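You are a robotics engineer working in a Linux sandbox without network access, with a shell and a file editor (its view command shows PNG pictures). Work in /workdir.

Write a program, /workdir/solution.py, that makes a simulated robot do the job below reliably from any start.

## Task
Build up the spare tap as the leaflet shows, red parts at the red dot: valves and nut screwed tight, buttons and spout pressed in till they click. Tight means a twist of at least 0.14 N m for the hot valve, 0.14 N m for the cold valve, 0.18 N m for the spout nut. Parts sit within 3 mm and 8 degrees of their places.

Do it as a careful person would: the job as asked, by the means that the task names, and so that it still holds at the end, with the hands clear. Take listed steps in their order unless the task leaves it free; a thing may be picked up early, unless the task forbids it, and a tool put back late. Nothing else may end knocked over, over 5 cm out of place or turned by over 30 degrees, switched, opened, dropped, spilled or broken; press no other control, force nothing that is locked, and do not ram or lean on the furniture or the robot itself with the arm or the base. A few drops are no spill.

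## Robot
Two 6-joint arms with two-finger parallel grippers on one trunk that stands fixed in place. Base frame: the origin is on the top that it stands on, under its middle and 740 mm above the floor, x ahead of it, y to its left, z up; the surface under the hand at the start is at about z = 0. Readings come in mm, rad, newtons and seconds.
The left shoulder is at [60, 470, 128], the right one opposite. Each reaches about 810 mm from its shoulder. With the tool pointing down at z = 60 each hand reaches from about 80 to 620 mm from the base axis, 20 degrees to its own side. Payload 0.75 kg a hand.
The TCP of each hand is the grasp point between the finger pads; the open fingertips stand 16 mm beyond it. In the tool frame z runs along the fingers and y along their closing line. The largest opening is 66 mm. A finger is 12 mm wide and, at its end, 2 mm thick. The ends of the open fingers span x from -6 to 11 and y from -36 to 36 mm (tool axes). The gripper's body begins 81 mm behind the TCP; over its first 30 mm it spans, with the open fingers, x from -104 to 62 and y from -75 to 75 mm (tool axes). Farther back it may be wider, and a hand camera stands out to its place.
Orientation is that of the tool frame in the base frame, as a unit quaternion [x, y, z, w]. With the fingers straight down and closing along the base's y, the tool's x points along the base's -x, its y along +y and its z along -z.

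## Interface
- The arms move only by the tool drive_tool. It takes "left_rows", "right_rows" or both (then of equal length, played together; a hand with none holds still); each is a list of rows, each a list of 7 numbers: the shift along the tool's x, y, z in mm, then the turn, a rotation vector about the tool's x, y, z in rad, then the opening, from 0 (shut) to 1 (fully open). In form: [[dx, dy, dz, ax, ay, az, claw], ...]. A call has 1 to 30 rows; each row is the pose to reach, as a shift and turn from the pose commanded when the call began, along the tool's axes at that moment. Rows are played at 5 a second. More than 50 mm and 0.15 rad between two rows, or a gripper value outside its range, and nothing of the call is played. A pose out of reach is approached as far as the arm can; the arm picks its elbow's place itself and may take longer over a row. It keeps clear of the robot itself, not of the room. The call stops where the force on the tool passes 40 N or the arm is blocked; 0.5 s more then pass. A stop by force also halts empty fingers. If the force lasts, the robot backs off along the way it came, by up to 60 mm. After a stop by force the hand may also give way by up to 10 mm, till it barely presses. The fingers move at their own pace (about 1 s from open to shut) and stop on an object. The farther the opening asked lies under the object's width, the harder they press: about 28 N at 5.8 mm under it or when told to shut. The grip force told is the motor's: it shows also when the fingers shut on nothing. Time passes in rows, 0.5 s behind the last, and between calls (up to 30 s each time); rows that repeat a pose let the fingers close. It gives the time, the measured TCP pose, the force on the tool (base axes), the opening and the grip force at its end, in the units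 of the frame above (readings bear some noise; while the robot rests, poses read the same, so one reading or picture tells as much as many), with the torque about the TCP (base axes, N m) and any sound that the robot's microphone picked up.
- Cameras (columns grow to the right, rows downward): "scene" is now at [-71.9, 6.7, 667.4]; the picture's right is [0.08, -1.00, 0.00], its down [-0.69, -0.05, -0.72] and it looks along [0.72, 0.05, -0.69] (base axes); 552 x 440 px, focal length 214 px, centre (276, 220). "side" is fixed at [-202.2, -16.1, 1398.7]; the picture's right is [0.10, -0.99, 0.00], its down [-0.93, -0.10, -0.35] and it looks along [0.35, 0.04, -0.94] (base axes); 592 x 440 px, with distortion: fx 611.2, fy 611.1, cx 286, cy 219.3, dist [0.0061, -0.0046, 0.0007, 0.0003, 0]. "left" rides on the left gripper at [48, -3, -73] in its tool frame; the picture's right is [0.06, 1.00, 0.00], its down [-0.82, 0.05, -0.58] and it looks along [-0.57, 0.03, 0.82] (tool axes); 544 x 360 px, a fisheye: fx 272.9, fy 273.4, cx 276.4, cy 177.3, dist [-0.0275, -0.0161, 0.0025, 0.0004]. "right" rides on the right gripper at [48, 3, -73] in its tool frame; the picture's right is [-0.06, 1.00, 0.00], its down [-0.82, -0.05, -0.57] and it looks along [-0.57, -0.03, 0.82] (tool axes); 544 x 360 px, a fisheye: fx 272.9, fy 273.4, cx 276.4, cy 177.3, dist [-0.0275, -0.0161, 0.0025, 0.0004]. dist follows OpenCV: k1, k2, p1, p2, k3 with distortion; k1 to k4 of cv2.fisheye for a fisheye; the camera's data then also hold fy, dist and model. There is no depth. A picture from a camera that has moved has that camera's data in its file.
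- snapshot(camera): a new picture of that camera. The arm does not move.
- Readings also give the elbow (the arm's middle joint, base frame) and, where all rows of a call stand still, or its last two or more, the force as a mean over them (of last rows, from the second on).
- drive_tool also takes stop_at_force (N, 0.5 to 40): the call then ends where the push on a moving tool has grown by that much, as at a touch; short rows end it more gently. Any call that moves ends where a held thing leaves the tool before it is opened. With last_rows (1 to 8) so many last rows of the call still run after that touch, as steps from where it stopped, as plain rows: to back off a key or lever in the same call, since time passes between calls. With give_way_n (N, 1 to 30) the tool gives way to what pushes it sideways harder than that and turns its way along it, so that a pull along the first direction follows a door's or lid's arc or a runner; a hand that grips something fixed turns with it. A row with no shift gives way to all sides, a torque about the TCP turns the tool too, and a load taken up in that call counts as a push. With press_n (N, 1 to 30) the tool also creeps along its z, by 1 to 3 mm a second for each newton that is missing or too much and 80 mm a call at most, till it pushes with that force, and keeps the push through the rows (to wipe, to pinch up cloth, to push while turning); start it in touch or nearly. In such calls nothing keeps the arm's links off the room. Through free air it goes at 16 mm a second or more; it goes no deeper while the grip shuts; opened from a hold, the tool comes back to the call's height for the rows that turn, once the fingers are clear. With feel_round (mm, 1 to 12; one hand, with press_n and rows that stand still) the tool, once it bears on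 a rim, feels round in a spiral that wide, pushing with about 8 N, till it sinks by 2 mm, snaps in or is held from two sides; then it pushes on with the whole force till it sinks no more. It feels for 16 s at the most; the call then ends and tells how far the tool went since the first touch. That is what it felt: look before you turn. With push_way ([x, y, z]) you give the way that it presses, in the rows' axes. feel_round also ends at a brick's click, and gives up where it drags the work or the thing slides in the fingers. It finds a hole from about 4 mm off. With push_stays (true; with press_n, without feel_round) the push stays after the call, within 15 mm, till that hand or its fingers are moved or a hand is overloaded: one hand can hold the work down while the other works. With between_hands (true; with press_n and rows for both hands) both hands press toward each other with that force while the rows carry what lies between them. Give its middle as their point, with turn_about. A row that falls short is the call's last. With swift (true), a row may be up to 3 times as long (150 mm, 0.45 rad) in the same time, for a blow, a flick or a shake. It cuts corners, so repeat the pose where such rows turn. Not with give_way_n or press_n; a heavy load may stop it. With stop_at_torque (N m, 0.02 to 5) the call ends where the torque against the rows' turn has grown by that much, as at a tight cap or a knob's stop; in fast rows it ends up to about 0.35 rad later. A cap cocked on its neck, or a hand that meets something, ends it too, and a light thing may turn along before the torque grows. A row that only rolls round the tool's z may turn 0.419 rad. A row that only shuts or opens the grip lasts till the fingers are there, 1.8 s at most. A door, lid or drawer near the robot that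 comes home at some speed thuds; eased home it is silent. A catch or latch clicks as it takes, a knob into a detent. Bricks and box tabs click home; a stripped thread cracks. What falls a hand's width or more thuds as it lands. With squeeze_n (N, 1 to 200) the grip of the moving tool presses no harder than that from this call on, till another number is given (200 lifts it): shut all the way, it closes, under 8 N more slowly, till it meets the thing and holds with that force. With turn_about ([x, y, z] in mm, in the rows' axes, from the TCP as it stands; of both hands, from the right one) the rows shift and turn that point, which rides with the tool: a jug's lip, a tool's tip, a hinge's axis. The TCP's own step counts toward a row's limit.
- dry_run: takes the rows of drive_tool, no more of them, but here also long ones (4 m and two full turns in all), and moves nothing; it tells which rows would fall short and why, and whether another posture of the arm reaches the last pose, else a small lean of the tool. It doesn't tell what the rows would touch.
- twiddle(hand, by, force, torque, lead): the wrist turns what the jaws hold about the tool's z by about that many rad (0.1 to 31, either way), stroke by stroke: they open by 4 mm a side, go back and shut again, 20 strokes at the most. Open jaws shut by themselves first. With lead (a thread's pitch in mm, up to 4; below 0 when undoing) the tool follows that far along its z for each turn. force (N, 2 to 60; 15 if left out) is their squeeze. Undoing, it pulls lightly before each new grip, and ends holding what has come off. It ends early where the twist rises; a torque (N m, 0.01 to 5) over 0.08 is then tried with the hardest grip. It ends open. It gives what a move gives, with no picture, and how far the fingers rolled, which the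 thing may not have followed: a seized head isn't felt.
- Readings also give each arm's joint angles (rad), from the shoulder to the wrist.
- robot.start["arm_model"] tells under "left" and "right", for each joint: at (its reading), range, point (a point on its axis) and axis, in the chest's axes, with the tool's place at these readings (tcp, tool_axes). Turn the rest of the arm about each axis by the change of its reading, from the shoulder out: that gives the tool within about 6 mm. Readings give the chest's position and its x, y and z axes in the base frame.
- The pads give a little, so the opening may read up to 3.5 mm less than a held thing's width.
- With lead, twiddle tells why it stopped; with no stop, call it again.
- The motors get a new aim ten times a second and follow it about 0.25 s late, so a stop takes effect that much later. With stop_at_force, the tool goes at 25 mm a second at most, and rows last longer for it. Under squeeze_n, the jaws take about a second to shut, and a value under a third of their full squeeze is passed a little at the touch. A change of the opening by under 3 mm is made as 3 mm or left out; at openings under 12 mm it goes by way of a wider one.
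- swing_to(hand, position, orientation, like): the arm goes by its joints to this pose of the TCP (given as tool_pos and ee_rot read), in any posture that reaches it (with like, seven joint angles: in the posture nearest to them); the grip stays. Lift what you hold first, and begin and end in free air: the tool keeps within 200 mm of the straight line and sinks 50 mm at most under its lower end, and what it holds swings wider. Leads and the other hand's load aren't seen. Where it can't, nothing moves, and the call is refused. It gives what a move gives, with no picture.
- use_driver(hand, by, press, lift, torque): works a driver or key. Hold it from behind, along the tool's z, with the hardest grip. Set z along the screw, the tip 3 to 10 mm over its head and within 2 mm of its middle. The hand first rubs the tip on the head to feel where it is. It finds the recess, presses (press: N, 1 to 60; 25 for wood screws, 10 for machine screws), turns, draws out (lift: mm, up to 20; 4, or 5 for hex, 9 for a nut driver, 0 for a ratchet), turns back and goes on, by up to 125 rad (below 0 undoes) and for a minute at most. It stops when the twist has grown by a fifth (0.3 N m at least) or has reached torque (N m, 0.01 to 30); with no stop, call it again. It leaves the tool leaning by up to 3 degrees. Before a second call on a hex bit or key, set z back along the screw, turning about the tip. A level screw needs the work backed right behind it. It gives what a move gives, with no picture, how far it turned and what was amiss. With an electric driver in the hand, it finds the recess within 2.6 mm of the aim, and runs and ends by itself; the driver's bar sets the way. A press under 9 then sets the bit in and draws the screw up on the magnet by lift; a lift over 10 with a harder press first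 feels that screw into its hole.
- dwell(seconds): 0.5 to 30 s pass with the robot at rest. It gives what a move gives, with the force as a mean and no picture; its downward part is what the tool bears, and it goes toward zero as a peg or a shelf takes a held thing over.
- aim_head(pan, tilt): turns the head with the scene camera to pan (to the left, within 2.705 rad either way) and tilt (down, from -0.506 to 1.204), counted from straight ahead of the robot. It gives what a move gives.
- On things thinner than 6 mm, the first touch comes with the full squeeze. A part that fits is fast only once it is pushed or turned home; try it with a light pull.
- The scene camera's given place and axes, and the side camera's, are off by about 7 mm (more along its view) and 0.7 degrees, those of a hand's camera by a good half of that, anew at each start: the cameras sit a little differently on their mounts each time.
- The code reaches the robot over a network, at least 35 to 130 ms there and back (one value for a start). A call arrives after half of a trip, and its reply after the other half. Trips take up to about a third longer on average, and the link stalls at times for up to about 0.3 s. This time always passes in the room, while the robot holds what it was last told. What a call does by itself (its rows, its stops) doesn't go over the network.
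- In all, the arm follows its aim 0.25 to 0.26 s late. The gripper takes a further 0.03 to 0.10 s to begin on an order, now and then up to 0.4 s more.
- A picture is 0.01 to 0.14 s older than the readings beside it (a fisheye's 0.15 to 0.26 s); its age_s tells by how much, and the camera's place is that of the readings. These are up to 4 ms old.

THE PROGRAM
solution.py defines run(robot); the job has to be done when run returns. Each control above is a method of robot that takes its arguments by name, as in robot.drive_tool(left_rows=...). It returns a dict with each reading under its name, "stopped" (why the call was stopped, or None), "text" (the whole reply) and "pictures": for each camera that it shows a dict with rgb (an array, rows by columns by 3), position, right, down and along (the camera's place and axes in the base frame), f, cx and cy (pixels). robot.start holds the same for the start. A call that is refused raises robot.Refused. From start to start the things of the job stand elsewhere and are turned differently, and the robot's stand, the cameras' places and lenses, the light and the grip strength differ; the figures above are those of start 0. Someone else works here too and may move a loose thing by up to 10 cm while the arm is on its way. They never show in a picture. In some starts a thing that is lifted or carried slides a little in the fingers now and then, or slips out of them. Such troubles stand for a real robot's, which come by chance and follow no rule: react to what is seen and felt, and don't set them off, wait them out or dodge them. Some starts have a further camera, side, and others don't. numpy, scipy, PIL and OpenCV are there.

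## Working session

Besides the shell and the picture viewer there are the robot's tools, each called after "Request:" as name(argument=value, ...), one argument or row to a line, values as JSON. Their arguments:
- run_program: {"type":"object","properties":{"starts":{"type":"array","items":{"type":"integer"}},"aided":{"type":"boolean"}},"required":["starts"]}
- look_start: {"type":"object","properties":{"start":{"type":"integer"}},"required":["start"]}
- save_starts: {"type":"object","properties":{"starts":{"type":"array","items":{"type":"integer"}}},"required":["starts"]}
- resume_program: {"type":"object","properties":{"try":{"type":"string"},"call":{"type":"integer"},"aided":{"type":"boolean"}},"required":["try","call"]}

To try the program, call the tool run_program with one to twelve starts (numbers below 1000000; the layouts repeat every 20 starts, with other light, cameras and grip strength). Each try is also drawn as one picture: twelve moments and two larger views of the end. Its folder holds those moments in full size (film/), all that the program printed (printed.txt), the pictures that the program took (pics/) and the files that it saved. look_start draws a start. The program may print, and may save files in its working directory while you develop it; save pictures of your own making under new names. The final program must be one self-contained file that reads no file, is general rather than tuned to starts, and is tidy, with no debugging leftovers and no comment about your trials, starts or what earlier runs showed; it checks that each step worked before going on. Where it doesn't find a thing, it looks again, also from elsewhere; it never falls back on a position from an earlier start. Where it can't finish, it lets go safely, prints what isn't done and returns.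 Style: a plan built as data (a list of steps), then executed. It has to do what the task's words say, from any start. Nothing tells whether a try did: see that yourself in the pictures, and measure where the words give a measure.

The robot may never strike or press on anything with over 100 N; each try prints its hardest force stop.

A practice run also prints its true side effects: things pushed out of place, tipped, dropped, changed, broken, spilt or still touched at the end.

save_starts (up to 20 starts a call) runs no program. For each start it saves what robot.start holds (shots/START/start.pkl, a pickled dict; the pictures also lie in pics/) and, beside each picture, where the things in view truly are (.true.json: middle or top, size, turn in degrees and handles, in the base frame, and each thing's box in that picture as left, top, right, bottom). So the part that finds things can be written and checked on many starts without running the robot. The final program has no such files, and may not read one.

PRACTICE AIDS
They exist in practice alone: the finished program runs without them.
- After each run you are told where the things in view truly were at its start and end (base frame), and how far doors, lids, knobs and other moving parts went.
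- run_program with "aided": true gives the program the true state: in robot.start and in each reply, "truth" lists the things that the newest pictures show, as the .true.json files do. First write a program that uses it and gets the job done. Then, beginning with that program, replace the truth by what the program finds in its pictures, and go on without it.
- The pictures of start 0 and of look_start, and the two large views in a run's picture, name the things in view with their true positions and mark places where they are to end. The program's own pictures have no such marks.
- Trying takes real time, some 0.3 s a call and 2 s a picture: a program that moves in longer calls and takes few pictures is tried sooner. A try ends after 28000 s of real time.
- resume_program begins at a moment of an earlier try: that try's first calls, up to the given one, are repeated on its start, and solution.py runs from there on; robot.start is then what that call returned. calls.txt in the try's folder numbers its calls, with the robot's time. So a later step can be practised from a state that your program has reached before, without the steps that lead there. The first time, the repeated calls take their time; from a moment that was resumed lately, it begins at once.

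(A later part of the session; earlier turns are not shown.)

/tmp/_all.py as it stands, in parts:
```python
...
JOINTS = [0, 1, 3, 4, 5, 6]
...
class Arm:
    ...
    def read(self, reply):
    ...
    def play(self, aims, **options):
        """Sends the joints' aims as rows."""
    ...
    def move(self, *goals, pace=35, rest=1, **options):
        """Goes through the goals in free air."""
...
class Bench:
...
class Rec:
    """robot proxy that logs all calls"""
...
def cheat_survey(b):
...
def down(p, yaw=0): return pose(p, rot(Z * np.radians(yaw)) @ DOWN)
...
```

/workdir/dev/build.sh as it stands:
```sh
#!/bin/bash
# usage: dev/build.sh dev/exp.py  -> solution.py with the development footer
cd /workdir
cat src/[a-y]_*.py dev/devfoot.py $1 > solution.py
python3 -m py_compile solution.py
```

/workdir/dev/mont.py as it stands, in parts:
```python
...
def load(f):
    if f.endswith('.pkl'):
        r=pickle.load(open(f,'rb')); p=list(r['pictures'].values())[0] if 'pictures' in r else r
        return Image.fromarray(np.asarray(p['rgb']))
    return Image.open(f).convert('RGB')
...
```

View /workdir/start0/pics/000_scene.png

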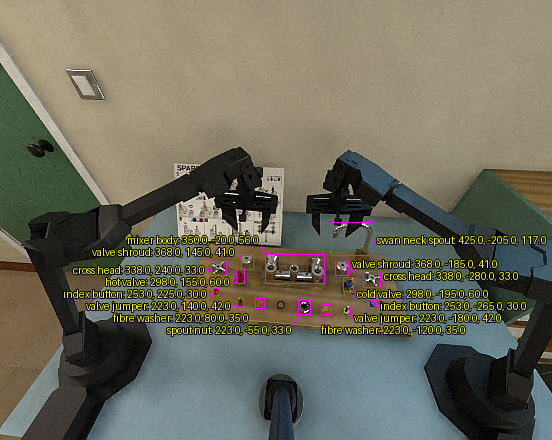

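View /workdir/start0/pics/000_left.png

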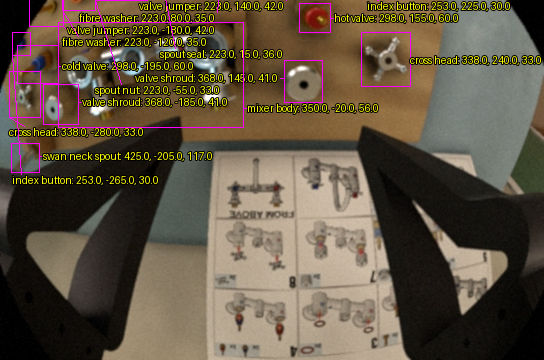

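```bash
cd /workdir && cat runs/007_start0/printed.txt | cut -c1-260; cat dev/fr0.py; ls v; cat start0/pics/000_left.json; ls shots/0 shots/0/pics; python3 -c "
import json
for t in json.load(open('shots/0/pics/000_scene.true.json')): print(t)" | cut -c1-400
```

```text
  look 0 left call 1 match 0.44 corr [ 0.54 -5.73  0.16] [-0.03 -2.33 -2.95] tcp [ 20.04 131.87 229.06] cpu 0.6
  look 1 right call 2 match 0.44 corr [ 5.96 -1.32 -1.02] [-2.76 -2.24 -2.99] tcp [ 26.21 -94.68 227.14] cpu 0.6
  look 2 right call 4 match 0.43 corr [ 1.27  1.2  -3.09] [-0.52  0.06  0.05] tcp [-129.87 -299.99  217.48] cpu 0.2
  look 3 left call 6 match 0.50 corr [-1.36 -1.48 -0.29] [-0.07 -0.16 -0.07] tcp [-88.25 156.67  88.82] cpu 0.3
  look 4 left call 8 match 0.50 corr [-0.22  0.15  0.06] [-0.01 -0.07  0.04] tcp [-88.28 161.19  51.69] cpu 0.2
   near3 t13.2 [ 0.38 -1.37  1.11] [-0.32 -0.44 -0.18] F[ 0.8 -1.2 -0.8] T[-0.05 -0.02 -0.02] w29.9 lag[ 1.39 -9.42  2.33  0.91  1.31  1.72]
  look 5 left call 13 match 0.50 corr [-0.07  0.02 -0.24] [-0.01  0.03  0.02] tcp [-86.11 158.81  44.68] cpu 0.2
at grip t13.2 [ 0.37 -1.32  0.86] [-0.33 -0.41 -0.16] F[ 0.8 -1.2 -0.8] T[-0.05 -0.02 -0.02] w29.9 lag[ 1.39 -9.42  2.33  0.91  1.31  1.72]
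shut t15.1 [ 0.21 -0.78  0.53] [-0.21 -0.18 -0.16] F[ 1.4 -2.2  0.2] T[ 0.08  0.04 -0.04] w6.5 lag[  3.02 -10.46   2.53  -2.06  -1.5    4.74]
   grip force 28.3
  look 6 left call 15 match 0.50 corr [-0.01 -0.01  0.03] [-0.01 -0.02 -0.01] tcp [-86.28 159.34  44.38] cpu 0.2 | jumper in hand [ 3.94  0.31 44.29] tilt [-0.76 -0.61] m0.49/75
  look 7 left call 17 match 0.51 corr [ 0.24 -0.01  0.04] [ 0.01 -0.01  0.01] tcp [-87.07 159.4   71.55] cpu 0.2 | jumper in hand [ 4.09  0.4  44.31] tilt [-1.1  -0.91] m0.51/75
lifted t16.8 [-87.07 159.4   71.55] [ 0.17 -0.16 -0.34] F[ 0.1  0.9 -2. ] T[-0.09 -0.02  0.03] w6.5 lag[ -0.88 -12.   -10.     0.64   5.     1.7 ]
   truth [([222.0, 139.0, 69.0], -90.0, 2, [51.0, 87.0]), ([223.0, -180.0, 42.0], -90.0, 0, [24.0, 59.0])]
  look 8 left call 19 match 0.47 corr [ 1.36  0.93 -0.3 ] [ 0.04 -0.11 -0.08] tcp [ 14.64  79.24 127.7 ] cpu 0.2 | jumper in hand [ 3.87  0.47 44.38] tilt [-0.76 -0.86] m0.49/75
   near3 t22.4 [ 0.16  0.29 -0.87] [0.15 0.26 0.05] F[-0.5  1.1 -1.3] T[-0.08 -0.01  0.02] w6.5 lag[  3.47 -12.    -7.45  -4.    -1.16   4.  ]
  look 9 left call 23 match 0.47 corr [ 0.18  0.09 -0.25] [-0.01 -0.01 -0.02] tcp [ 13.83  75.41 105.29] cpu 0.2 | jumper in hand [ 3.74  0.51 44.42] tilt [-0.55 -0.93] m0.49/75
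    jumper rel [0.42 0.49 2.86] tilt [ 0.04 -0.2 ] m0.49/75
   near3 t26.1 [-0.46 -1.22  2.76] [-0.03 -0.41 -0.08] F[-0.9  2.6 -1. ] T[-0.07  0.    0.01] w6.5 lag[ 0.07  0.61 -3.32  1.92  1.21  0.32]
  look 10 left call 28 match 0.47 corr [ 0.25  0.39 -0.12] [ 0.03 -0.02  0.06] tcp [ 13.16  74.24 108.08] cpu 0.2 | jumper in hand [ 3.59  0.48 44.49] tilt [-0.3  -1.05] m0.48/76
    jumper rel [ 0.36 -0.89  5.54] tilt [-0.68 -0.11] m0.48/76
   truth [([323.0, 54.0, 106.0], -90.0, 1, [88.0, 123.0]), ([223.0, -180.0, 42.0], -90.0, 0, [24.0, 59.0])]
checkpoint j after call 28
down t28.4 [13.42 74.44 98.97] [-1.39 -0.74 -0.2 ] F[ 0.5 -0.4  0.5] T[0.09 0.02 0.02] w6.5 lag[-4.5  12.   10.    4.   -5.   -2.07]
  look 11 left call 30 match 0.48 corr [-0.16 -0.13  0.16] [ 0.   -0.01 -0.01] tcp [13.26 74.31 99.13] cpu 0.2 | jumper in hand [ 3.46  0.47 44.45] tilt [-0.07 -0.98] m0.47/74
    jumper rel [ 0.32 -1.35 -3.3 ] tilt [-0.68  0.41] m0.47/74
   truth [([323.0, 54.0, 97.0], -90.0, 1, [79.0, 114.0]), ([223.0, -180.0, 42.0], -90.0, 0, [24.0, 59.0])]
down t30.5 [13.55 75.55 85.88] [-1.39  0.18  0.18] F[ 0.8 -1.2  1.7] T[0.1  0.01 0.01] w6.5 lag[-1.01 12.    3.44 -3.55  2.33 -1.12]
  look 12 left call 32 match 0.48 corr [0.02 0.09 0.11] [-0.01 -0.03  0.04] tcp [13.57 75.64 85.99] cpu 0.2 | jumper in hand [ 3.53  0.45 44.59] tilt [-0.01 -0.78] m0.43/41
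    jumper rel [ -0.25  -0.05 -16.48] tilt [0.17 0.62] m0.43/41
   truth [([323.0, 55.0, 83.0], -90.0, 1, [66.0, 101.0]), ([223.0, -180.0, 42.0], -90.0, 0, [24.0, 59.0])]
down t32.1 [13.53 74.75 80.19] [-0.84  0.05 -0.03] F[-0.1  1.   1.3] T[ 0.1   0.07 -0.02] w6.5 lag[ 3.46 10.91  5.49 -4.   -3.43  2.28]
  look 13 left call 34 match 0.48 corr [0.1  0.2  0.06] [-0.01 -0.02  0.03] tcp [13.62 74.95 80.25] cpu 0.2 | jumper in hand [ 3.51  0.44 44.62] tilt [-0.14 -0.94] m0.42/36
    jumper rel [ -0.1   -0.21 -22.21] tilt [ 0.18 -0.09] m0.42/36
   truth [([323.0, 55.0, 78.0], -90.0, 0, [60.0, 95.0]), ([223.0, -180.0, 42.0], -90.0, 0, [24.0, 59.0])]
   [35 drive_tool] stopped in row 2 (left hand): the force on the tool changed by as much as was asked; the commanded pose now lies on the row's line, as far along as the tool got 
down t33.4 [13.05 76.07 80.51] [-0.51  0.27  0.12] F[-1.3  2.7 -1.7] T[-0.11 -0.01  0.01] w6.5 lag[0. 0. 0. 0. 0. 0.]
  look 14 left call 36 match 0.49 corr [-0.18  0.03 -0.06] [-0.01  0.   -0.01] tcp [12.87 76.09 80.45] cpu 0.2 | jumper in hand [ 3.62  0.42 44.7 ] tilt [-0.24 -0.97] m0.38/35
    jumper rel [ -1.28   1.2  -22.04] tilt [ 0.51 -0.45] m0.38/35
   truth [([322.0, 56.0, 78.0], -90.0, 0, [60.0, 96.0]), ([223.0, -180.0, 42.0], -90.0, 0, [24.0, 59.0])]
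  look 15 left call 38 match 0.47 corr [-0.03  0.03  0.06] [-0.01  0.01  0.  ] tcp [12.85 76.22 80.61] cpu 0.3
  look 16 left call 41 match 0.47 corr [ 0.44 -0.07 -0.19] [-0.   -0.01 -0.03] tcp [ 11.63  74.36 103.31] cpu 0.3
    jumper rel [ -1.03   1.33 -21.47] tilt [-0.19 -0.28] m0.36/51
   truth [([322.0, 56.0, 78.0], -90.0, 0, [60.0, 95.0]), ([223.0, -180.0, 42.0], -90.0, 0, [24.0, 59.0])]
checkpoint j2 after call 41
  look 17 left call 43 match 0.48 corr [-0.11 -0.62 -0.07] [ 0.02 -0.03 -0.04] tcp [-90.71  97.57  75.11] cpu 0.2
  look 18 left call 45 match 0.46 corr [-0.13 -0.11 -0.15] [-0.02  0.06  0.04] tcp [-84.91 100.12  34.25] cpu 0.2
   near3 t46.2 [ 0.57  1.04 -1.26] [ 0.24  0.14 -0.05] F[ 1.3 -2.  -1.4] T[-0.08  0.01  0.02] w44.5 lag[ -2.01 -12.     6.55  -2.29   3.35  -0.36]
  look 19 left call 50 match 0.47 corr [-0.1  -0.03 -0.09] [0.   0.01 0.03] tcp [-86.01 101.3   23.97] cpu 0.2
at grip t46.2 [ 0.52  1.05 -1.37] [ 0.24  0.15 -0.02] F[ 1.3 -2.  -1.4] T[-0.08  0.01  0.02] w44.5 lag[ -2.01 -12.     6.55  -2.29   3.35  -0.36]
shut t48.1 [ 0.43  1.25 -1.37] [ 0.36  0.15 -0.13] F[ 1.4 -2.7  0.1] T[-0.07 -0.04 -0.01] w27.9 lag[ -2.4  -12.45   7.24  -1.37   1.26   0.78]
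   grip force 28.0
  look 20 left call 52 match 0.46 corr [ 0.04  0.02 -0.02] [0.   0.01 0.03] tcp [-86.05 101.52  23.94] cpu 0.2 | washer in hand [ 3.89 -0.06 14.08] tilt [-0.04  0.47] m0.46/151
  look 21 left call 54 match 0.45 corr [-0.1   0.17  0.04] [ 0.   -0.02 -0.04] tcp [-85.99 101.86  54.69] cpu 0.2 | washer in hand [ 3.87 -0.01 14.43] tilt [-1.02  0.76] m0.52/151
lifted t50.0 [-85.99 101.86  54.69] [ 0.16 -0.05 -0.11] F[-0.1  0.1 -1.6] T[-0.09 -0.07  0.  ] w27.9 lag[ -2.75  -8.26 -10.     0.19   5.    -0.83]
   truth [([223.0, 82.0, 66.0], -90.0, 0, [65.0, 67.0]), ([223.0, -120.0, 35.0], -90.0, 0, [34.0, 37.0])]
  look 22 left call 56 match 0.47 corr [0.49 0.71 0.16] [-0.04  0.02 -0.02] tcp [ 16.81  79.16 104.57] cpu 0.3 | washer in hand [ 3.96  0.03 14.56] tilt [-1.21  0.8 ] m0.47/149
   near3 t56.5 [-0.02  0.81 -2.74] [ 0.23  0.   -0.27] F[ 3.  -4.6  0.3] T[0.07 0.02 0.01] w27.9 lag[ -3.49 -12.     1.49   4.     3.17   0.29]
  look 23 left call 61 match 0.48 corr [0.11 0.02 0.37] [ 0.   -0.02  0.02] tcp [14.   75.64 82.24] cpu 0.3 | washer in hand [ 4.15 -0.11 14.54] tilt [-0.72  0.65] m0.45/150
    washer rel [-0.06  0.72  9.73] tilt [-0.51 -0.38] m0.45/150
   near2 t58.6 [ 0.49 -0.01  0.05] [-0.07  0.06 -0.17] F[ 0.6 -0.7  1.2] T[-0.01 -0.04 -0.01] w27.9 lag[-3.01 11.43 10.    0.1   1.47  4.  ]
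  look 24 left call 64 match 0.47 corr [-0.17 -0.03 -0.06] [-0.02 -0.03  0.  ] tcp [14.5  75.   75.46] cpu 0.3 | washer in hand [ 3.94 -0.1  14.49] tilt [-0.2   0.48] m0.45/149
    washer rel [0.44 0.02 3.08] tilt [-0.48 -0.08] m0.45/149
   near3 t62.2 [-0.09 -0.11 -0.96] [-0.15 -0.14  0.28] F[ 3.7 -4.3  0. ] T[-0.12 -0.03  0.02] w27.9 lag[ 4.   -8.32  2.3  -3.4   5.   -1.63]
  look 25 left call 69 match 0.47 corr [ 0.19 -0.08 -0.13] [ 0.   -0.01  0.01] tcp [14.28 74.82 74.25] cpu 0.2 | washer in hand [ 3.83 -0.07 14.49] tilt [0.31 0.38] m0.42/150
    washer rel [ 0.09 -0.27  1.9 ] tilt [-0.67  0.05] m0.42/150
   truth [([323.0, 55.0, 85.0], -90.0, 1, [84.0, 86.0]), ([223.0, -120.0, 35.0], -90.0, 0, [34.0, 37.0])]
checkpoint w after call 69
   [70 drive_tool] stopped in row 3 (left hand): the force on the tool changed by as much as was asked; the commanded pose now lies on the row's line, as far along as the tool got 
down t64.1 [13.33 76.98 74.25] [0.68 0.22 0.19] F[-1.6  1.6 -0.9] T[-0.1  -0.03  0.  ] w27.9 lag[0. 0. 0. 0. 0. 0.]
  look 26 left call 71 match 0.48 corr [ 0.03 -0.07 -0.04] [-0.02 -0.03 -0.  ] tcp [13.36 76.91 74.21] cpu 0.2 | washer in hand [ 3.92 -0.19 14.37] tilt [0.93 0.79] m0.44/150
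    washer rel [-1.08  1.78  2.02] tilt [-0.74  0.12] m0.44/150
   truth [([322.0, 57.0, 85.0], -90.0, 0, [84.0, 86.0]), ([223.0, -120.0, 35.0], -90.0, 0, [34.0, 37.0])]
  look 27 left call 73 match 0.47 corr [0.03 0.32 0.05] [ 0.02 -0.   -0.  ] tcp [12.28 77.28 76.31] cpu 0.3
  look 28 left call 76 match 0.47 corr [ 0.05  0.07 -0.14] [ 0.03 -0.02 -0.04] tcp [13.41 77.15 99.07] cpu 0.3
    washer rel [-1.04  2.62 -1.32] tilt [ 1.66 -0.7 ] m0.50/119
   truth [([322.0, 58.0, 82.0], -90.0, 5, [80.0, 85.0]), ([223.0, -120.0, 35.0], -90.0, 0, [34.0, 37.0])]
checkpoint w2 after call 76
from lib import *
def series(run,side,start=0):
    st=Fake(start).start; lk=Linkage(st['arm_model'][side],np.array(st['chest position']))
    log=pickle.load(open(glob.glob(f'runs/{run:03d}_*')[0]+'/log.pkl','rb'))
    C=toolpose(st,side); q=lk.solve(C,np.array(st[side+'_joint angles'])[JOINTS]); qc=q; out=[]
    for name,kw,r in log:
        if name!='drive_tool' or side+'_rows' not in kw: continue
        if r['stopped'] or 'press_n' in kw: break
        row=kw[side+'_rows'][-1]; C=C@pose(row[:3],rot(row[3:6])); raw=np.array(r[side+'_joint angles'])[JOINTS]
        q1=lk.solve(toolpose(r,side),raw); qc1=lk.solve(C,q1)
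        out.append((qc1,q1,raw,qc1-qc,q1-q,len(kw[side+'_rows']))); q,qc=q1,qc1
    return out
if __name__=='__main__':
    np.set_printoptions(precision=1,formatter={'float':lambda v:'%6.1f'%v})
    for run,side in((6,'left'),(7,'left')):
        print(run,side)
        for qc,q,raw,dc,dq,n in series(run,side): print(n,'dcmd',np.clip(1000*dc,-99,99),'dq',np.clip(1000*dq,-99,99),'lag',1000*(qc-q))
a.png
b.png
{"position": [283.9, 112.8, 325.9], "right": [-0.0563, 0.9983, 0.0151], "down": [0.8217, 0.0378, 0.5686], "along": [0.5671, 0.0445, -0.8225], "f": 272.9, "cx": 276.4, "cy": 177.3, "fy": 273.4, "dist": [-0.0275, -0.0161, 0.0025, 0.0004], "model": "fisheye", "age_s": 0.168}shots/0:
pics
start.pkl

shots/0/pics:
000_left.json
000_left.png
000_left.true.json
000_right.json
000_right.png
000_right.true.json
000_scene.json
000_scene.png
000_scene.true.json
000_side.json
000_side.png
000_side.true.json
time_s
things
```

```bash
cd /workdir && export OMP_NUM_THREADS=1 OPENBLAS_NUM_THREADS=1 && cd dev && sed -i "s#glob.glob(f'runs/#glob.glob(f'/workdir/runs/#" fr0.py && python3 fr0.py
```

```text
6 left
4 dcmd [  11.2  -99.0   99.0   37.1  -99.0   74.9] dq [   6.5  -99.0   99.0   33.8  -99.0   70.1] lag [   4.7   -9.2    2.2    3.3    1.2    4.8]
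5 dcmd [  22.0  -99.0   99.0    2.3  -99.0   99.0] dq [  19.1  -99.0   99.0    5.4  -99.0   99.0] lag [   7.5   -4.1   -2.3    0.2    6.9    5.6]
9 dcmd [  99.0   99.0  -99.0   -8.0  -63.5  -99.0] dq [  99.0   99.0  -99.0  -11.3  -57.6  -99.0] lag [   2.7    9.6  -10.2    3.5    1.1   -5.5]
4 dcmd [  -8.8  -21.0  -21.3    7.6   34.9   99.0] dq [   0.3   -1.5  -21.4    1.4   28.6   99.0] lag [  -6.4   -9.8  -10.0    9.7    7.4   -4.9]
1 dcmd [  -5.5   -1.2   -0.2    6.3    1.0   -6.3] dq [  -4.6    1.9   -2.4    5.5    3.1   -2.2] lag [  -7.3  -12.9   -7.9   10.5    5.3   -9.1]
1 dcmd [  -0.9   -3.1   17.8    0.8   -9.0   -4.1] dq [  -1.1   -7.0    7.9    1.8   -8.9   -1.8] lag [  -7.1   -9.0    2.0    9.4    5.2  -11.4]
1 dcmd [   1.5   21.6  -16.0   -5.2    7.9   -2.3] dq [  -5.2    3.7   -4.0    2.6    4.1   -9.8] lag [  -0.4    8.9  -10.0    1.6    9.0   -3.9]
1 dcmd [   6.7    0.3   -1.9   -3.6    2.6    7.6] dq [   2.8    0.7   -0.9   -0.8    1.9    5.0] lag [   3.5    8.5  -10.9   -1.2    9.7   -1.3]
1 dcmd [   4.9    3.3   32.3   -2.7  -27.1    4.7] dq [   7.2    1.6   15.1   -8.0  -14.1    5.1] lag [   1.2   10.2    6.3    4.1   -3.2   -1.7]
1 dcmd [  -8.1    1.6   -9.0    7.2   -4.1   -1.4] dq [  -1.5    4.9   -1.6    5.7   -0.6    0.7] lag [  -5.3    7.0   -1.1    5.6   -6.7   -3.8]
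1 dcmd [  -0.7  -20.8    5.2   -1.8   -3.5   -4.0] dq [  -1.9   -0.9   -0.1   -0.1   -7.9   -2.0] lag [  -4.2  -12.9    4.2    4.0   -2.3   -5.8]
1 dcmd [   6.5   -2.4    2.6   -1.0    9.0    3.6] dq [   1.0   -4.4    3.6   -0.9    2.5    1.3] lag [   1.3  -10.9    3.3    3.9    4.2   -3.5]
1 dcmd [   0.4   21.6  -14.9    1.6    1.8   -1.1] dq [  -0.2   -0.7    0.5    1.0   -1.7    1.4] lag [   2.0   11.4  -12.2    4.6    7.7   -6.1]
1 dcmd [ -50.3    0.7   43.8    2.4  -34.1  -48.7] dq [ -42.8    2.4   25.6   -1.0  -26.5  -43.4] lag [  -5.5    9.7    6.1    7.9    0.1  -11.3]
1 dcmd [  -0.8  -21.5    0.2    2.1    7.3   -2.6] dq [  -5.0   -0.0    1.4    7.2    2.8   -9.4] lag [  -1.3  -11.8    4.9    2.8    4.6   -4.6]
1 dcmd [   8.1   -1.6  -13.0   -7.2   -7.2    7.2] dq [   3.8   -0.6    0.6   -5.4   -3.1    5.6] lag [   3.0  -12.7   -8.8    1.0    0.5   -2.9]
1 dcmd [   0.4   -0.9   -3.3    1.2    7.8    1.3] dq [   1.0   -0.6    0.7   -1.8   -1.1    1.6] lag [   2.4  -13.0  -12.7    4.0    9.4   -3.2]
1 dcmd [  -3.2   -0.3   -2.6    5.2    2.7   -1.7] dq [  -0.5    1.5   -6.8    6.4    6.5   -4.5] lag [  -0.2  -14.8   -8.5    2.7    5.7   -0.4]
1 dcmd [  53.7   -2.2  -22.5   -6.2   23.9   55.1] dq [  48.8   -1.4  -18.8   -0.6   17.4   49.8] lag [   4.7  -15.6  -12.2   -2.8   12.2    4.9]
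1 dcmd [   2.2   -0.8   -1.5   -3.6    3.7    5.4] dq [   1.6    0.1   -8.2   -4.6   12.5    7.4] lag [   5.2  -16.4   -5.4   -1.8    3.4    2.8]
1 dcmd [   0.6   -0.8   17.4    5.0   -9.0   -7.2] dq [   5.2   -4.0    6.1   -1.8   -7.5    1.6] lag [   0.6  -13.2    5.9    5.0    2.0   -5.9]
1 dcmd [  -8.1   21.6    0.6    2.8   -1.3   -3.5] dq [  -1.8    0.2    0.5    1.8    0.3   -4.4] lag [  -5.7    8.2    6.0    6.0    0.4   -5.1]
1 dcmd [  -2.8    3.0    0.1    1.0   -1.5    4.5] dq [  -4.7   -1.6    4.2    2.8   -3.5   -1.6] lag [  -3.8   12.8    2.0    4.2    2.3    1.1]
1 dcmd [  58.9  -28.5   57.8   -6.5  -46.4   54.2] dq [  54.0   -6.5   53.2   -4.0  -40.4   57.9] lag [   1.1   -9.2    6.6    1.6   -3.7   -2.6]
1 dcmd [  -4.5    0.8    0.9    6.0   -5.1   -6.1] dq [   1.9    0.2    0.0   -1.9   -1.1    4.5] lag [  -5.2   -8.6    7.4    9.5   -7.7  -13.2]
1 dcmd [  -2.7   -0.2    1.0    4.2   -4.1   -8.0] dq [  -3.3    0.3    0.4   10.6   -9.0  -19.3] lag [  -4.6   -9.1    8.0    3.1   -2.7   -1.8]
1 dcmd [   3.6   -0.4    0.4   -7.2    9.0   11.3] dq [   0.4   -0.9    1.4   -3.5    2.1    9.7] lag [  -1.5   -8.6    7.0   -0.6    4.2   -0.3]
1 dcmd [   0.8    6.3  -11.8   -2.8    2.9    1.6] dq [  -0.8    0.6   -1.2   -7.3    6.4    3.9] lag [   0.1   -2.9   -3.5    3.8    0.7   -2.6]
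1 dcmd [ -59.2   24.7  -63.3    7.0   44.4  -62.5] dq [ -55.6   12.4  -58.5    2.2   38.8  -55.0] lag [  -3.5    9.3   -8.2    8.6    6.3  -10.1]
1 dcmd [   7.5   -9.0   15.7    1.8    3.2   -2.2] dq [   0.5   -0.1    2.1    3.7    4.4   -8.6] lag [   3.5    0.5    5.4    6.7    5.1   -3.7]
1 dcmd [   1.1   -4.1   -6.2   -7.2   -7.8    7.2] dq [   2.4   -0.9    1.3   -4.6   -5.0    5.7] lag [   2.3   -2.8   -2.1    4.1    2.3   -2.3]
1 dcmd [  -6.8    3.3   -9.8    6.4    6.8    0.6] dq [  -3.1    1.5   -3.2    8.4    3.4    0.4] lag [  -1.5   -1.0   -8.8    2.1    5.7   -2.0]
1 dcmd [   5.9   -7.3   13.6   -6.4    0.4    0.2] dq [   2.5    1.0   -1.7   -6.5    4.3    0.7] lag [   2.0   -9.2    6.6    2.2    1.7   -2.5]
3 dcmd [  -0.0   -0.0    0.0    0.0   -0.0   -0.0] dq [  -0.0   -1.9    2.8   -1.9   -1.8    0.5] lag [   2.0   -7.3    3.8    4.1    3.5   -3.0]
5 dcmd [ -40.2  -76.2   99.0    6.6  -99.0  -41.2] dq [ -33.1  -95.7   99.0    6.6  -99.0  -38.7] lag [  -5.2   12.2    9.7    4.1   -6.1   -5.6]
7 left
11 dcmd [  99.0  -99.0   99.0   37.8  -99.0   99.0] dq [  99.0  -99.0   99.0   31.6  -99.0   99.0] lag [  -2.5    7.2   12.1    6.2   -2.5   -5.9]
3 dcmd [ -11.6   47.9   73.3    4.7  -99.0  -13.3] dq [  -7.6   40.6   80.9    4.5  -99.0  -11.1] lag [  -6.6   14.6    4.6    6.4    0.3   -8.1]
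2 dcmd [  -3.8   18.7    9.3    1.3  -24.5   -4.1] dq [  -0.8   21.1    9.0   -1.6  -22.1   -0.8] lag [  -9.7   12.2    4.9    9.2   -2.1  -11.4]
1 dcmd [  -3.2  -21.6  -16.0    2.9    8.0   -3.1] dq [  -8.6   -0.9   -2.0    7.7    2.4  -10.2] lag [  -4.2   -8.6   -9.1    4.4    3.5   -4.3]
1 dcmd [   8.1   -1.7   -3.2   -7.1   -2.9    7.3] dq [   0.3   -0.1   -4.2   -1.0    1.5    4.9] lag [   3.6  -10.2   -8.1   -1.7   -0.9   -1.9]
1 dcmd [   5.3   -1.6   11.8   -4.0   -5.2    2.3] dq [   8.4   -4.1    0.4   -8.9   -7.3    4.6] lag [   0.5   -7.6    3.4    3.2    1.1   -4.3]
3 dcmd [  -0.0   -0.0    0.0    0.0    0.0   -0.0] dq [  -1.6    1.0   -0.2    3.0    2.8   -3.0] lag [   2.1   -8.7    3.6    0.2   -1.7   -1.2]
4 dcmd [  -0.1  -43.1  -62.5    0.2   99.0   -1.1] dq [   4.0  -37.1  -49.4   -2.4   92.7    1.8] lag [  -2.0  -14.6   -9.5    2.8    6.2   -4.2]
8 dcmd [ -99.0   99.0  -99.0   -7.9   99.0  -99.0] dq [ -99.0   99.0  -99.0   -4.2   99.0  -99.0] lag [  -0.9    9.3   -9.3   -0.8    2.2    0.7]
3 dcmd [   8.4   12.9   67.1   12.6  -74.6   10.7] dq [   7.3   11.9   54.9    4.7  -73.9   14.8] lag [   0.3   10.3    2.9    7.1    1.5   -3.3]
1 dcmd [  -7.4    1.1  -15.8    1.6    7.8   -7.5] dq [  -4.6    4.5   -1.8    7.4    4.5   -7.4] lag [  -2.5    6.9  -11.1    1.3    4.8   -3.4]
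1 dcmd [   5.4  -21.6   -3.1   -7.2   -1.4    6.4] dq [  -0.5   -0.1   -5.6   -3.4    3.6    2.1] lag [   3.3  -14.5   -8.7   -2.4   -0.1    0.9]
1 dcmd [   0.6   -2.6   19.2    7.8   -7.4   -0.1] dq [   3.4    0.5    7.7    2.4   -4.4    0.9] lag [   0.6  -17.6    2.9    3.0   -3.1   -0.1]
1 dcmd [  -7.2   -3.0  -16.1   -4.3   -0.2   -4.9] dq [  -4.7   -2.1    1.1   -0.2   -6.0   -2.8] lag [  -1.9  -18.5  -14.3   -1.1    2.8   -2.2]
1 dcmd [   7.2   -1.0   -4.9   -1.2    8.1    4.1] dq [  -0.3   -1.7   -2.2    1.1    2.3   -0.3] lag [   5.6  -17.8  -16.9   -3.4    8.6    2.2]
1 dcmd [   2.2   11.1   -2.7   -2.0    3.5    2.1] dq [   6.6   -0.7   -9.4   -7.9    7.3    5.8] lag [   1.2   -5.9  -10.2    2.5    4.8   -1.4]
6 dcmd [  -9.5   16.1   45.1   12.6  -41.3  -10.5] dq [  -4.0    0.7   29.7    7.8  -34.7   -8.1] lag [  -4.3    9.5    5.2    7.3   -1.7   -3.8]
6 dcmd [  -3.9   13.6   20.3    6.3  -21.4   -2.3] dq [  -7.5   10.9   26.7   13.9  -28.7   -3.3] lag [  -0.7   12.2   -1.2   -0.3    5.6   -2.9]
3 dcmd [   8.3   10.7    1.8   -8.5  -10.2    4.0] dq [   3.8   11.9   -0.3   -7.1   -4.4    0.7] lag [   3.8   11.0    0.9   -1.7   -0.2    0.5]
```

```bash
cd /workdir && cat > dev/x3.py <<'EOF'
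def experiment(robot):
    b = Bench(Rec(robot)); cheat_survey(b)
    L, R = b.arms['left'], b.arms['right']
    a = L
    np.set_printoptions(precision=1,formatter={'float':lambda v:'%6.1f'%v})
    R.move(down([-130, -300, 220]))
    a.opening = 30
    a.move(down([14, 75, 150]))
    a.aim = pickle.loads(pickle.dumps(a.aim))
    q0 = a.aim.copy()
    def rep(tag):
        raw = np.array(b.robot.log[-1][2]['left_joint angles'])[JOINTS]
        print(f'{tag:14s} t{b.robot.t:6.1f} aim', 1000*(a.aim-q0), 'q', 1000*(a.joints-q0), 'raw', 1000*(raw-q0), 'F', a.force)
    rep('start'); print(b.robot.log[-1][2])
    for i in range(3):
        a.read(b.robot.dwell(seconds=0.5)); rep('dwell')
    for i in range(4):
        a.play([a.aim]); rep('still')
    for j in range(6):
        e = np.eye(6)[j] / 1000
        for d in (40, 0, 3, 3, 3, -3, -3, -3, -3, -3, -40, 0):
            a.play([a.aim + d * e]); rep(f'j{j} {d}')
            if abs(d) == 40:
                a.read(b.robot.dwell(seconds=0.5)); rep('dwell')
                a.read(b.robot.dwell(seconds=1.0)); rep('dwell')
EOF
dev/build.sh dev/x3.py
```

```text
(no output)
```

Request:
run_program(
  starts=[0],
  aided=true,
)

```text
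start 0: the program ran to its end; ended at 99 s after 105 calls; force stops 0; side effects: none; picture: runs/008_start0/film.png
truly, at the start (base frame, mm): valve jumper middle [223.0, 140.0, 42.0], turned -90.0 degrees; fibre washer middle [223.0, 80.0, 35.0], turned -90.0 degrees; valve shroud middle [368.0, 145.0, 41.0], turned -90.0 degrees; cross head middle [338.0, 240.0, 33.0], turned -110.0 degrees; valve jumper middle [223.0, -180.0, 42.0], turned -90.0 degrees; fibre washer middle [223.0, -120.0, 35.0], turned -90.0 degrees; valve shroud middle [368.0, -185.0, 41.0], turned -90.0 degrees; cross head middle [338.0, -280.0, 33.0], turned -70.0 degrees; spout seal middle [223.0, 15.0, 36.0], turned -90.0 degrees; hot valve middle [298.0, 155.0, 60.0], turned -90.0 degrees; index button middle [253.0, 225.0, 30.0], turned -90.0 degrees; cold valve middle [298.0, -195.0, 60.0], turned -90.0 degrees; index button middle [253.0, -265.0, 30.0], turned -90.0 degrees; spout nut middle [223.0, -55.0, 33.0], turned -90.0 degrees; swan neck spout middle [425.0, -205.0, 117.0], turned 180.0 degrees; mixer body middle [350.0, -20.0, 56.0], turned -90.0 degrees
truly, at the end (base frame, mm): valve jumper middle [223.0, 140.0, 42.0], turned -90.0 degrees; fibre washer middle [223.0, 80.0, 35.0], turned -90.0 degrees; valve shroud middle [368.0, 145.0, 41.0], turned -90.0 degrees; cross head middle [338.0, 240.0, 33.0], turned -110.0 degrees; valve jumper middle [223.0, -180.0, 42.0], turned -90.0 degrees; fibre washer middle [223.0, -120.0, 35.0], turned -90.0 degrees; valve shroud middle [368.0, -185.0, 41.0], turned -90.0 degrees; cross head middle [338.0, -280.0, 33.0], turned -70.0 degrees; spout seal middle [223.0, 15.0, 36.0], turned -90.0 degrees;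 hot valve middle [298.0, 155.0, 60.0], turned -90.0 degrees; index button middle [253.0, 225.0, 30.0], turned -90.0 degrees; cold valve middle [298.0, -195.0, 60.0], turned -90.0 degrees; index button middle [253.0, -265.0, 30.0], turned -90.0 degrees; spout nut middle [223.0, -55.0, 33.0], turned -90.0 degrees; swan neck spout middle [425.0, -205.0, 117.0], turned 180.0 degrees; mixer body middle [350.0, -20.0, 56.0], turned -90.0 degrees
0.8] F [   0.4    0.5   -1.1]
j5 0           t  88.8 aim [  -6.0   -6.0   -6.0   -6.0   -6.0   40.0] q [  -5.1   13.2  -11.7   -9.5    0.8   41.2] raw [  -5.5   11.9   -9.7   -9.0   -2.8   40.8] F [   0.1    0.2   -0.3]
j5 3           t  89.5 aim [  -6.0   -6.0   -6.0   -6.0   -6.0   43.0] q [  -5.1   13.2  -11.7   -9.5    0.8   41.2] raw [  -5.5   11.9   -9.7   -9.0   -2.8   40.8] F [   1.0   -0.4   -0.9]
j5 3           t  90.3 aim [  -6.0   -6.0   -6.0   -6.0   -6.0   46.0] q [  -5.7   12.0  -10.4   -8.5   -1.0   46.6] raw [  -5.5   11.9   -9.7   -9.0   -2.8   47.8] F [   1.6   -1.5   -0.5]
j5 3           t  91.1 aim [  -6.0   -6.0   -6.0   -6.0   -6.0   49.0] q [  -5.7   12.0  -10.4   -8.5   -1.0   46.6] raw [  -5.5   11.9   -9.7   -9.0   -2.8   47.8] F [   1.8   -2.3    0.5]
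j5 -3          t  91.9 aim [  -6.0   -6.0   -6.0   -6.0   -6.0   46.0] q [  -5.7   12.0  -10.4   -8.5   -1.0   46.6] raw [  -5.5   11.9   -9.7   -9.0   -2.8   47.8] F [   2.3   -2.0    0.3]
j5 -3          t  92.7 aim [  -6.0   -6.0   -6.0   -6.0   -6.0   43.0] q [  -5.7   12.0  -10.4   -8.5   -1.0   46.6] raw [  -5.5   11.9   -9.7   -9.0   -2.8   47.8] F [   1.0   -2.0    0.2]
j5 -3          t  93.5 aim [  -6.0   -6.0   -6.0   -6.0   -6.0   40.0] q [  -5.0   11.1   -8.8  -10.2   -2.7   41.3] raw [  -5.5   11.9   -9.7   -9.0   -2.8   42.8] F [   2.0   -2.1    0.4]
j5 -3          t  94.3 aim [  -6.0   -6.0   -6.0   -6.0   -6.0   37.0] q [  -5.0   11.1   -8.8  -10.2   -2.7   41.3] raw [  -5.5   11.9   -9.7   -9.0   -2.8   42.8] F [   0.8   -2.9    0.0]
j5 -3          t  95.0 aim [  -6.0   -6.0   -6.0   -6.0   -6.0   34.0] q [  -5.0   11.1   -8.8  -10.2   -2.7   41.3] raw [  -5.5   11.9   -9.7   -9.0   -2.8   42.8] F [   1.8   -2.9    0.2]
j5 -40         t  95.8 aim [  -6.0   -6.0   -6.0   -6.0   -6.0   -6.0] q [  -5.0   10.9   -8.6  -10.2   -3.0   -2.7] raw [  -5.5   11.9   -9.7   -9.0   -2.8   -3.2] F [   1.1   -2.4    0.9]
dwell          t  96.9 aim [  -6.0   -6.0   -6.0   -6.0   -6.0   -6.0] q [  -5.0   10.9   -8.6  -10.2   -3.0   -2.7] raw [  -5.5   11.9   -9.7   -9.0   -2.8   -3.2] F [   1.3   -2.6   -0.5]
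dwell          t  98.5 aim [  -6.0   -6.0   -6.0   -6.0   -6.0   -6.0] q [  -5.0   10.9   -8.6  -10.2   -3.0   -2.7] raw [  -5.5   11.9   -9.7   -9.0   -2.8   -3.2] F [   1.4   -2.3    0.0]
j5 0           t  99.3 aim [  -6.0   -6.0   -6.0   -6.0   -6.0   -6.0] q [  -5.0   10.9   -8.9  -10.2   -2.6   -2.7] raw [  -5.5   11.9   -9.7   -9.0   -2.8   -3.2] F [   1.5   -2.3    0.3]
```

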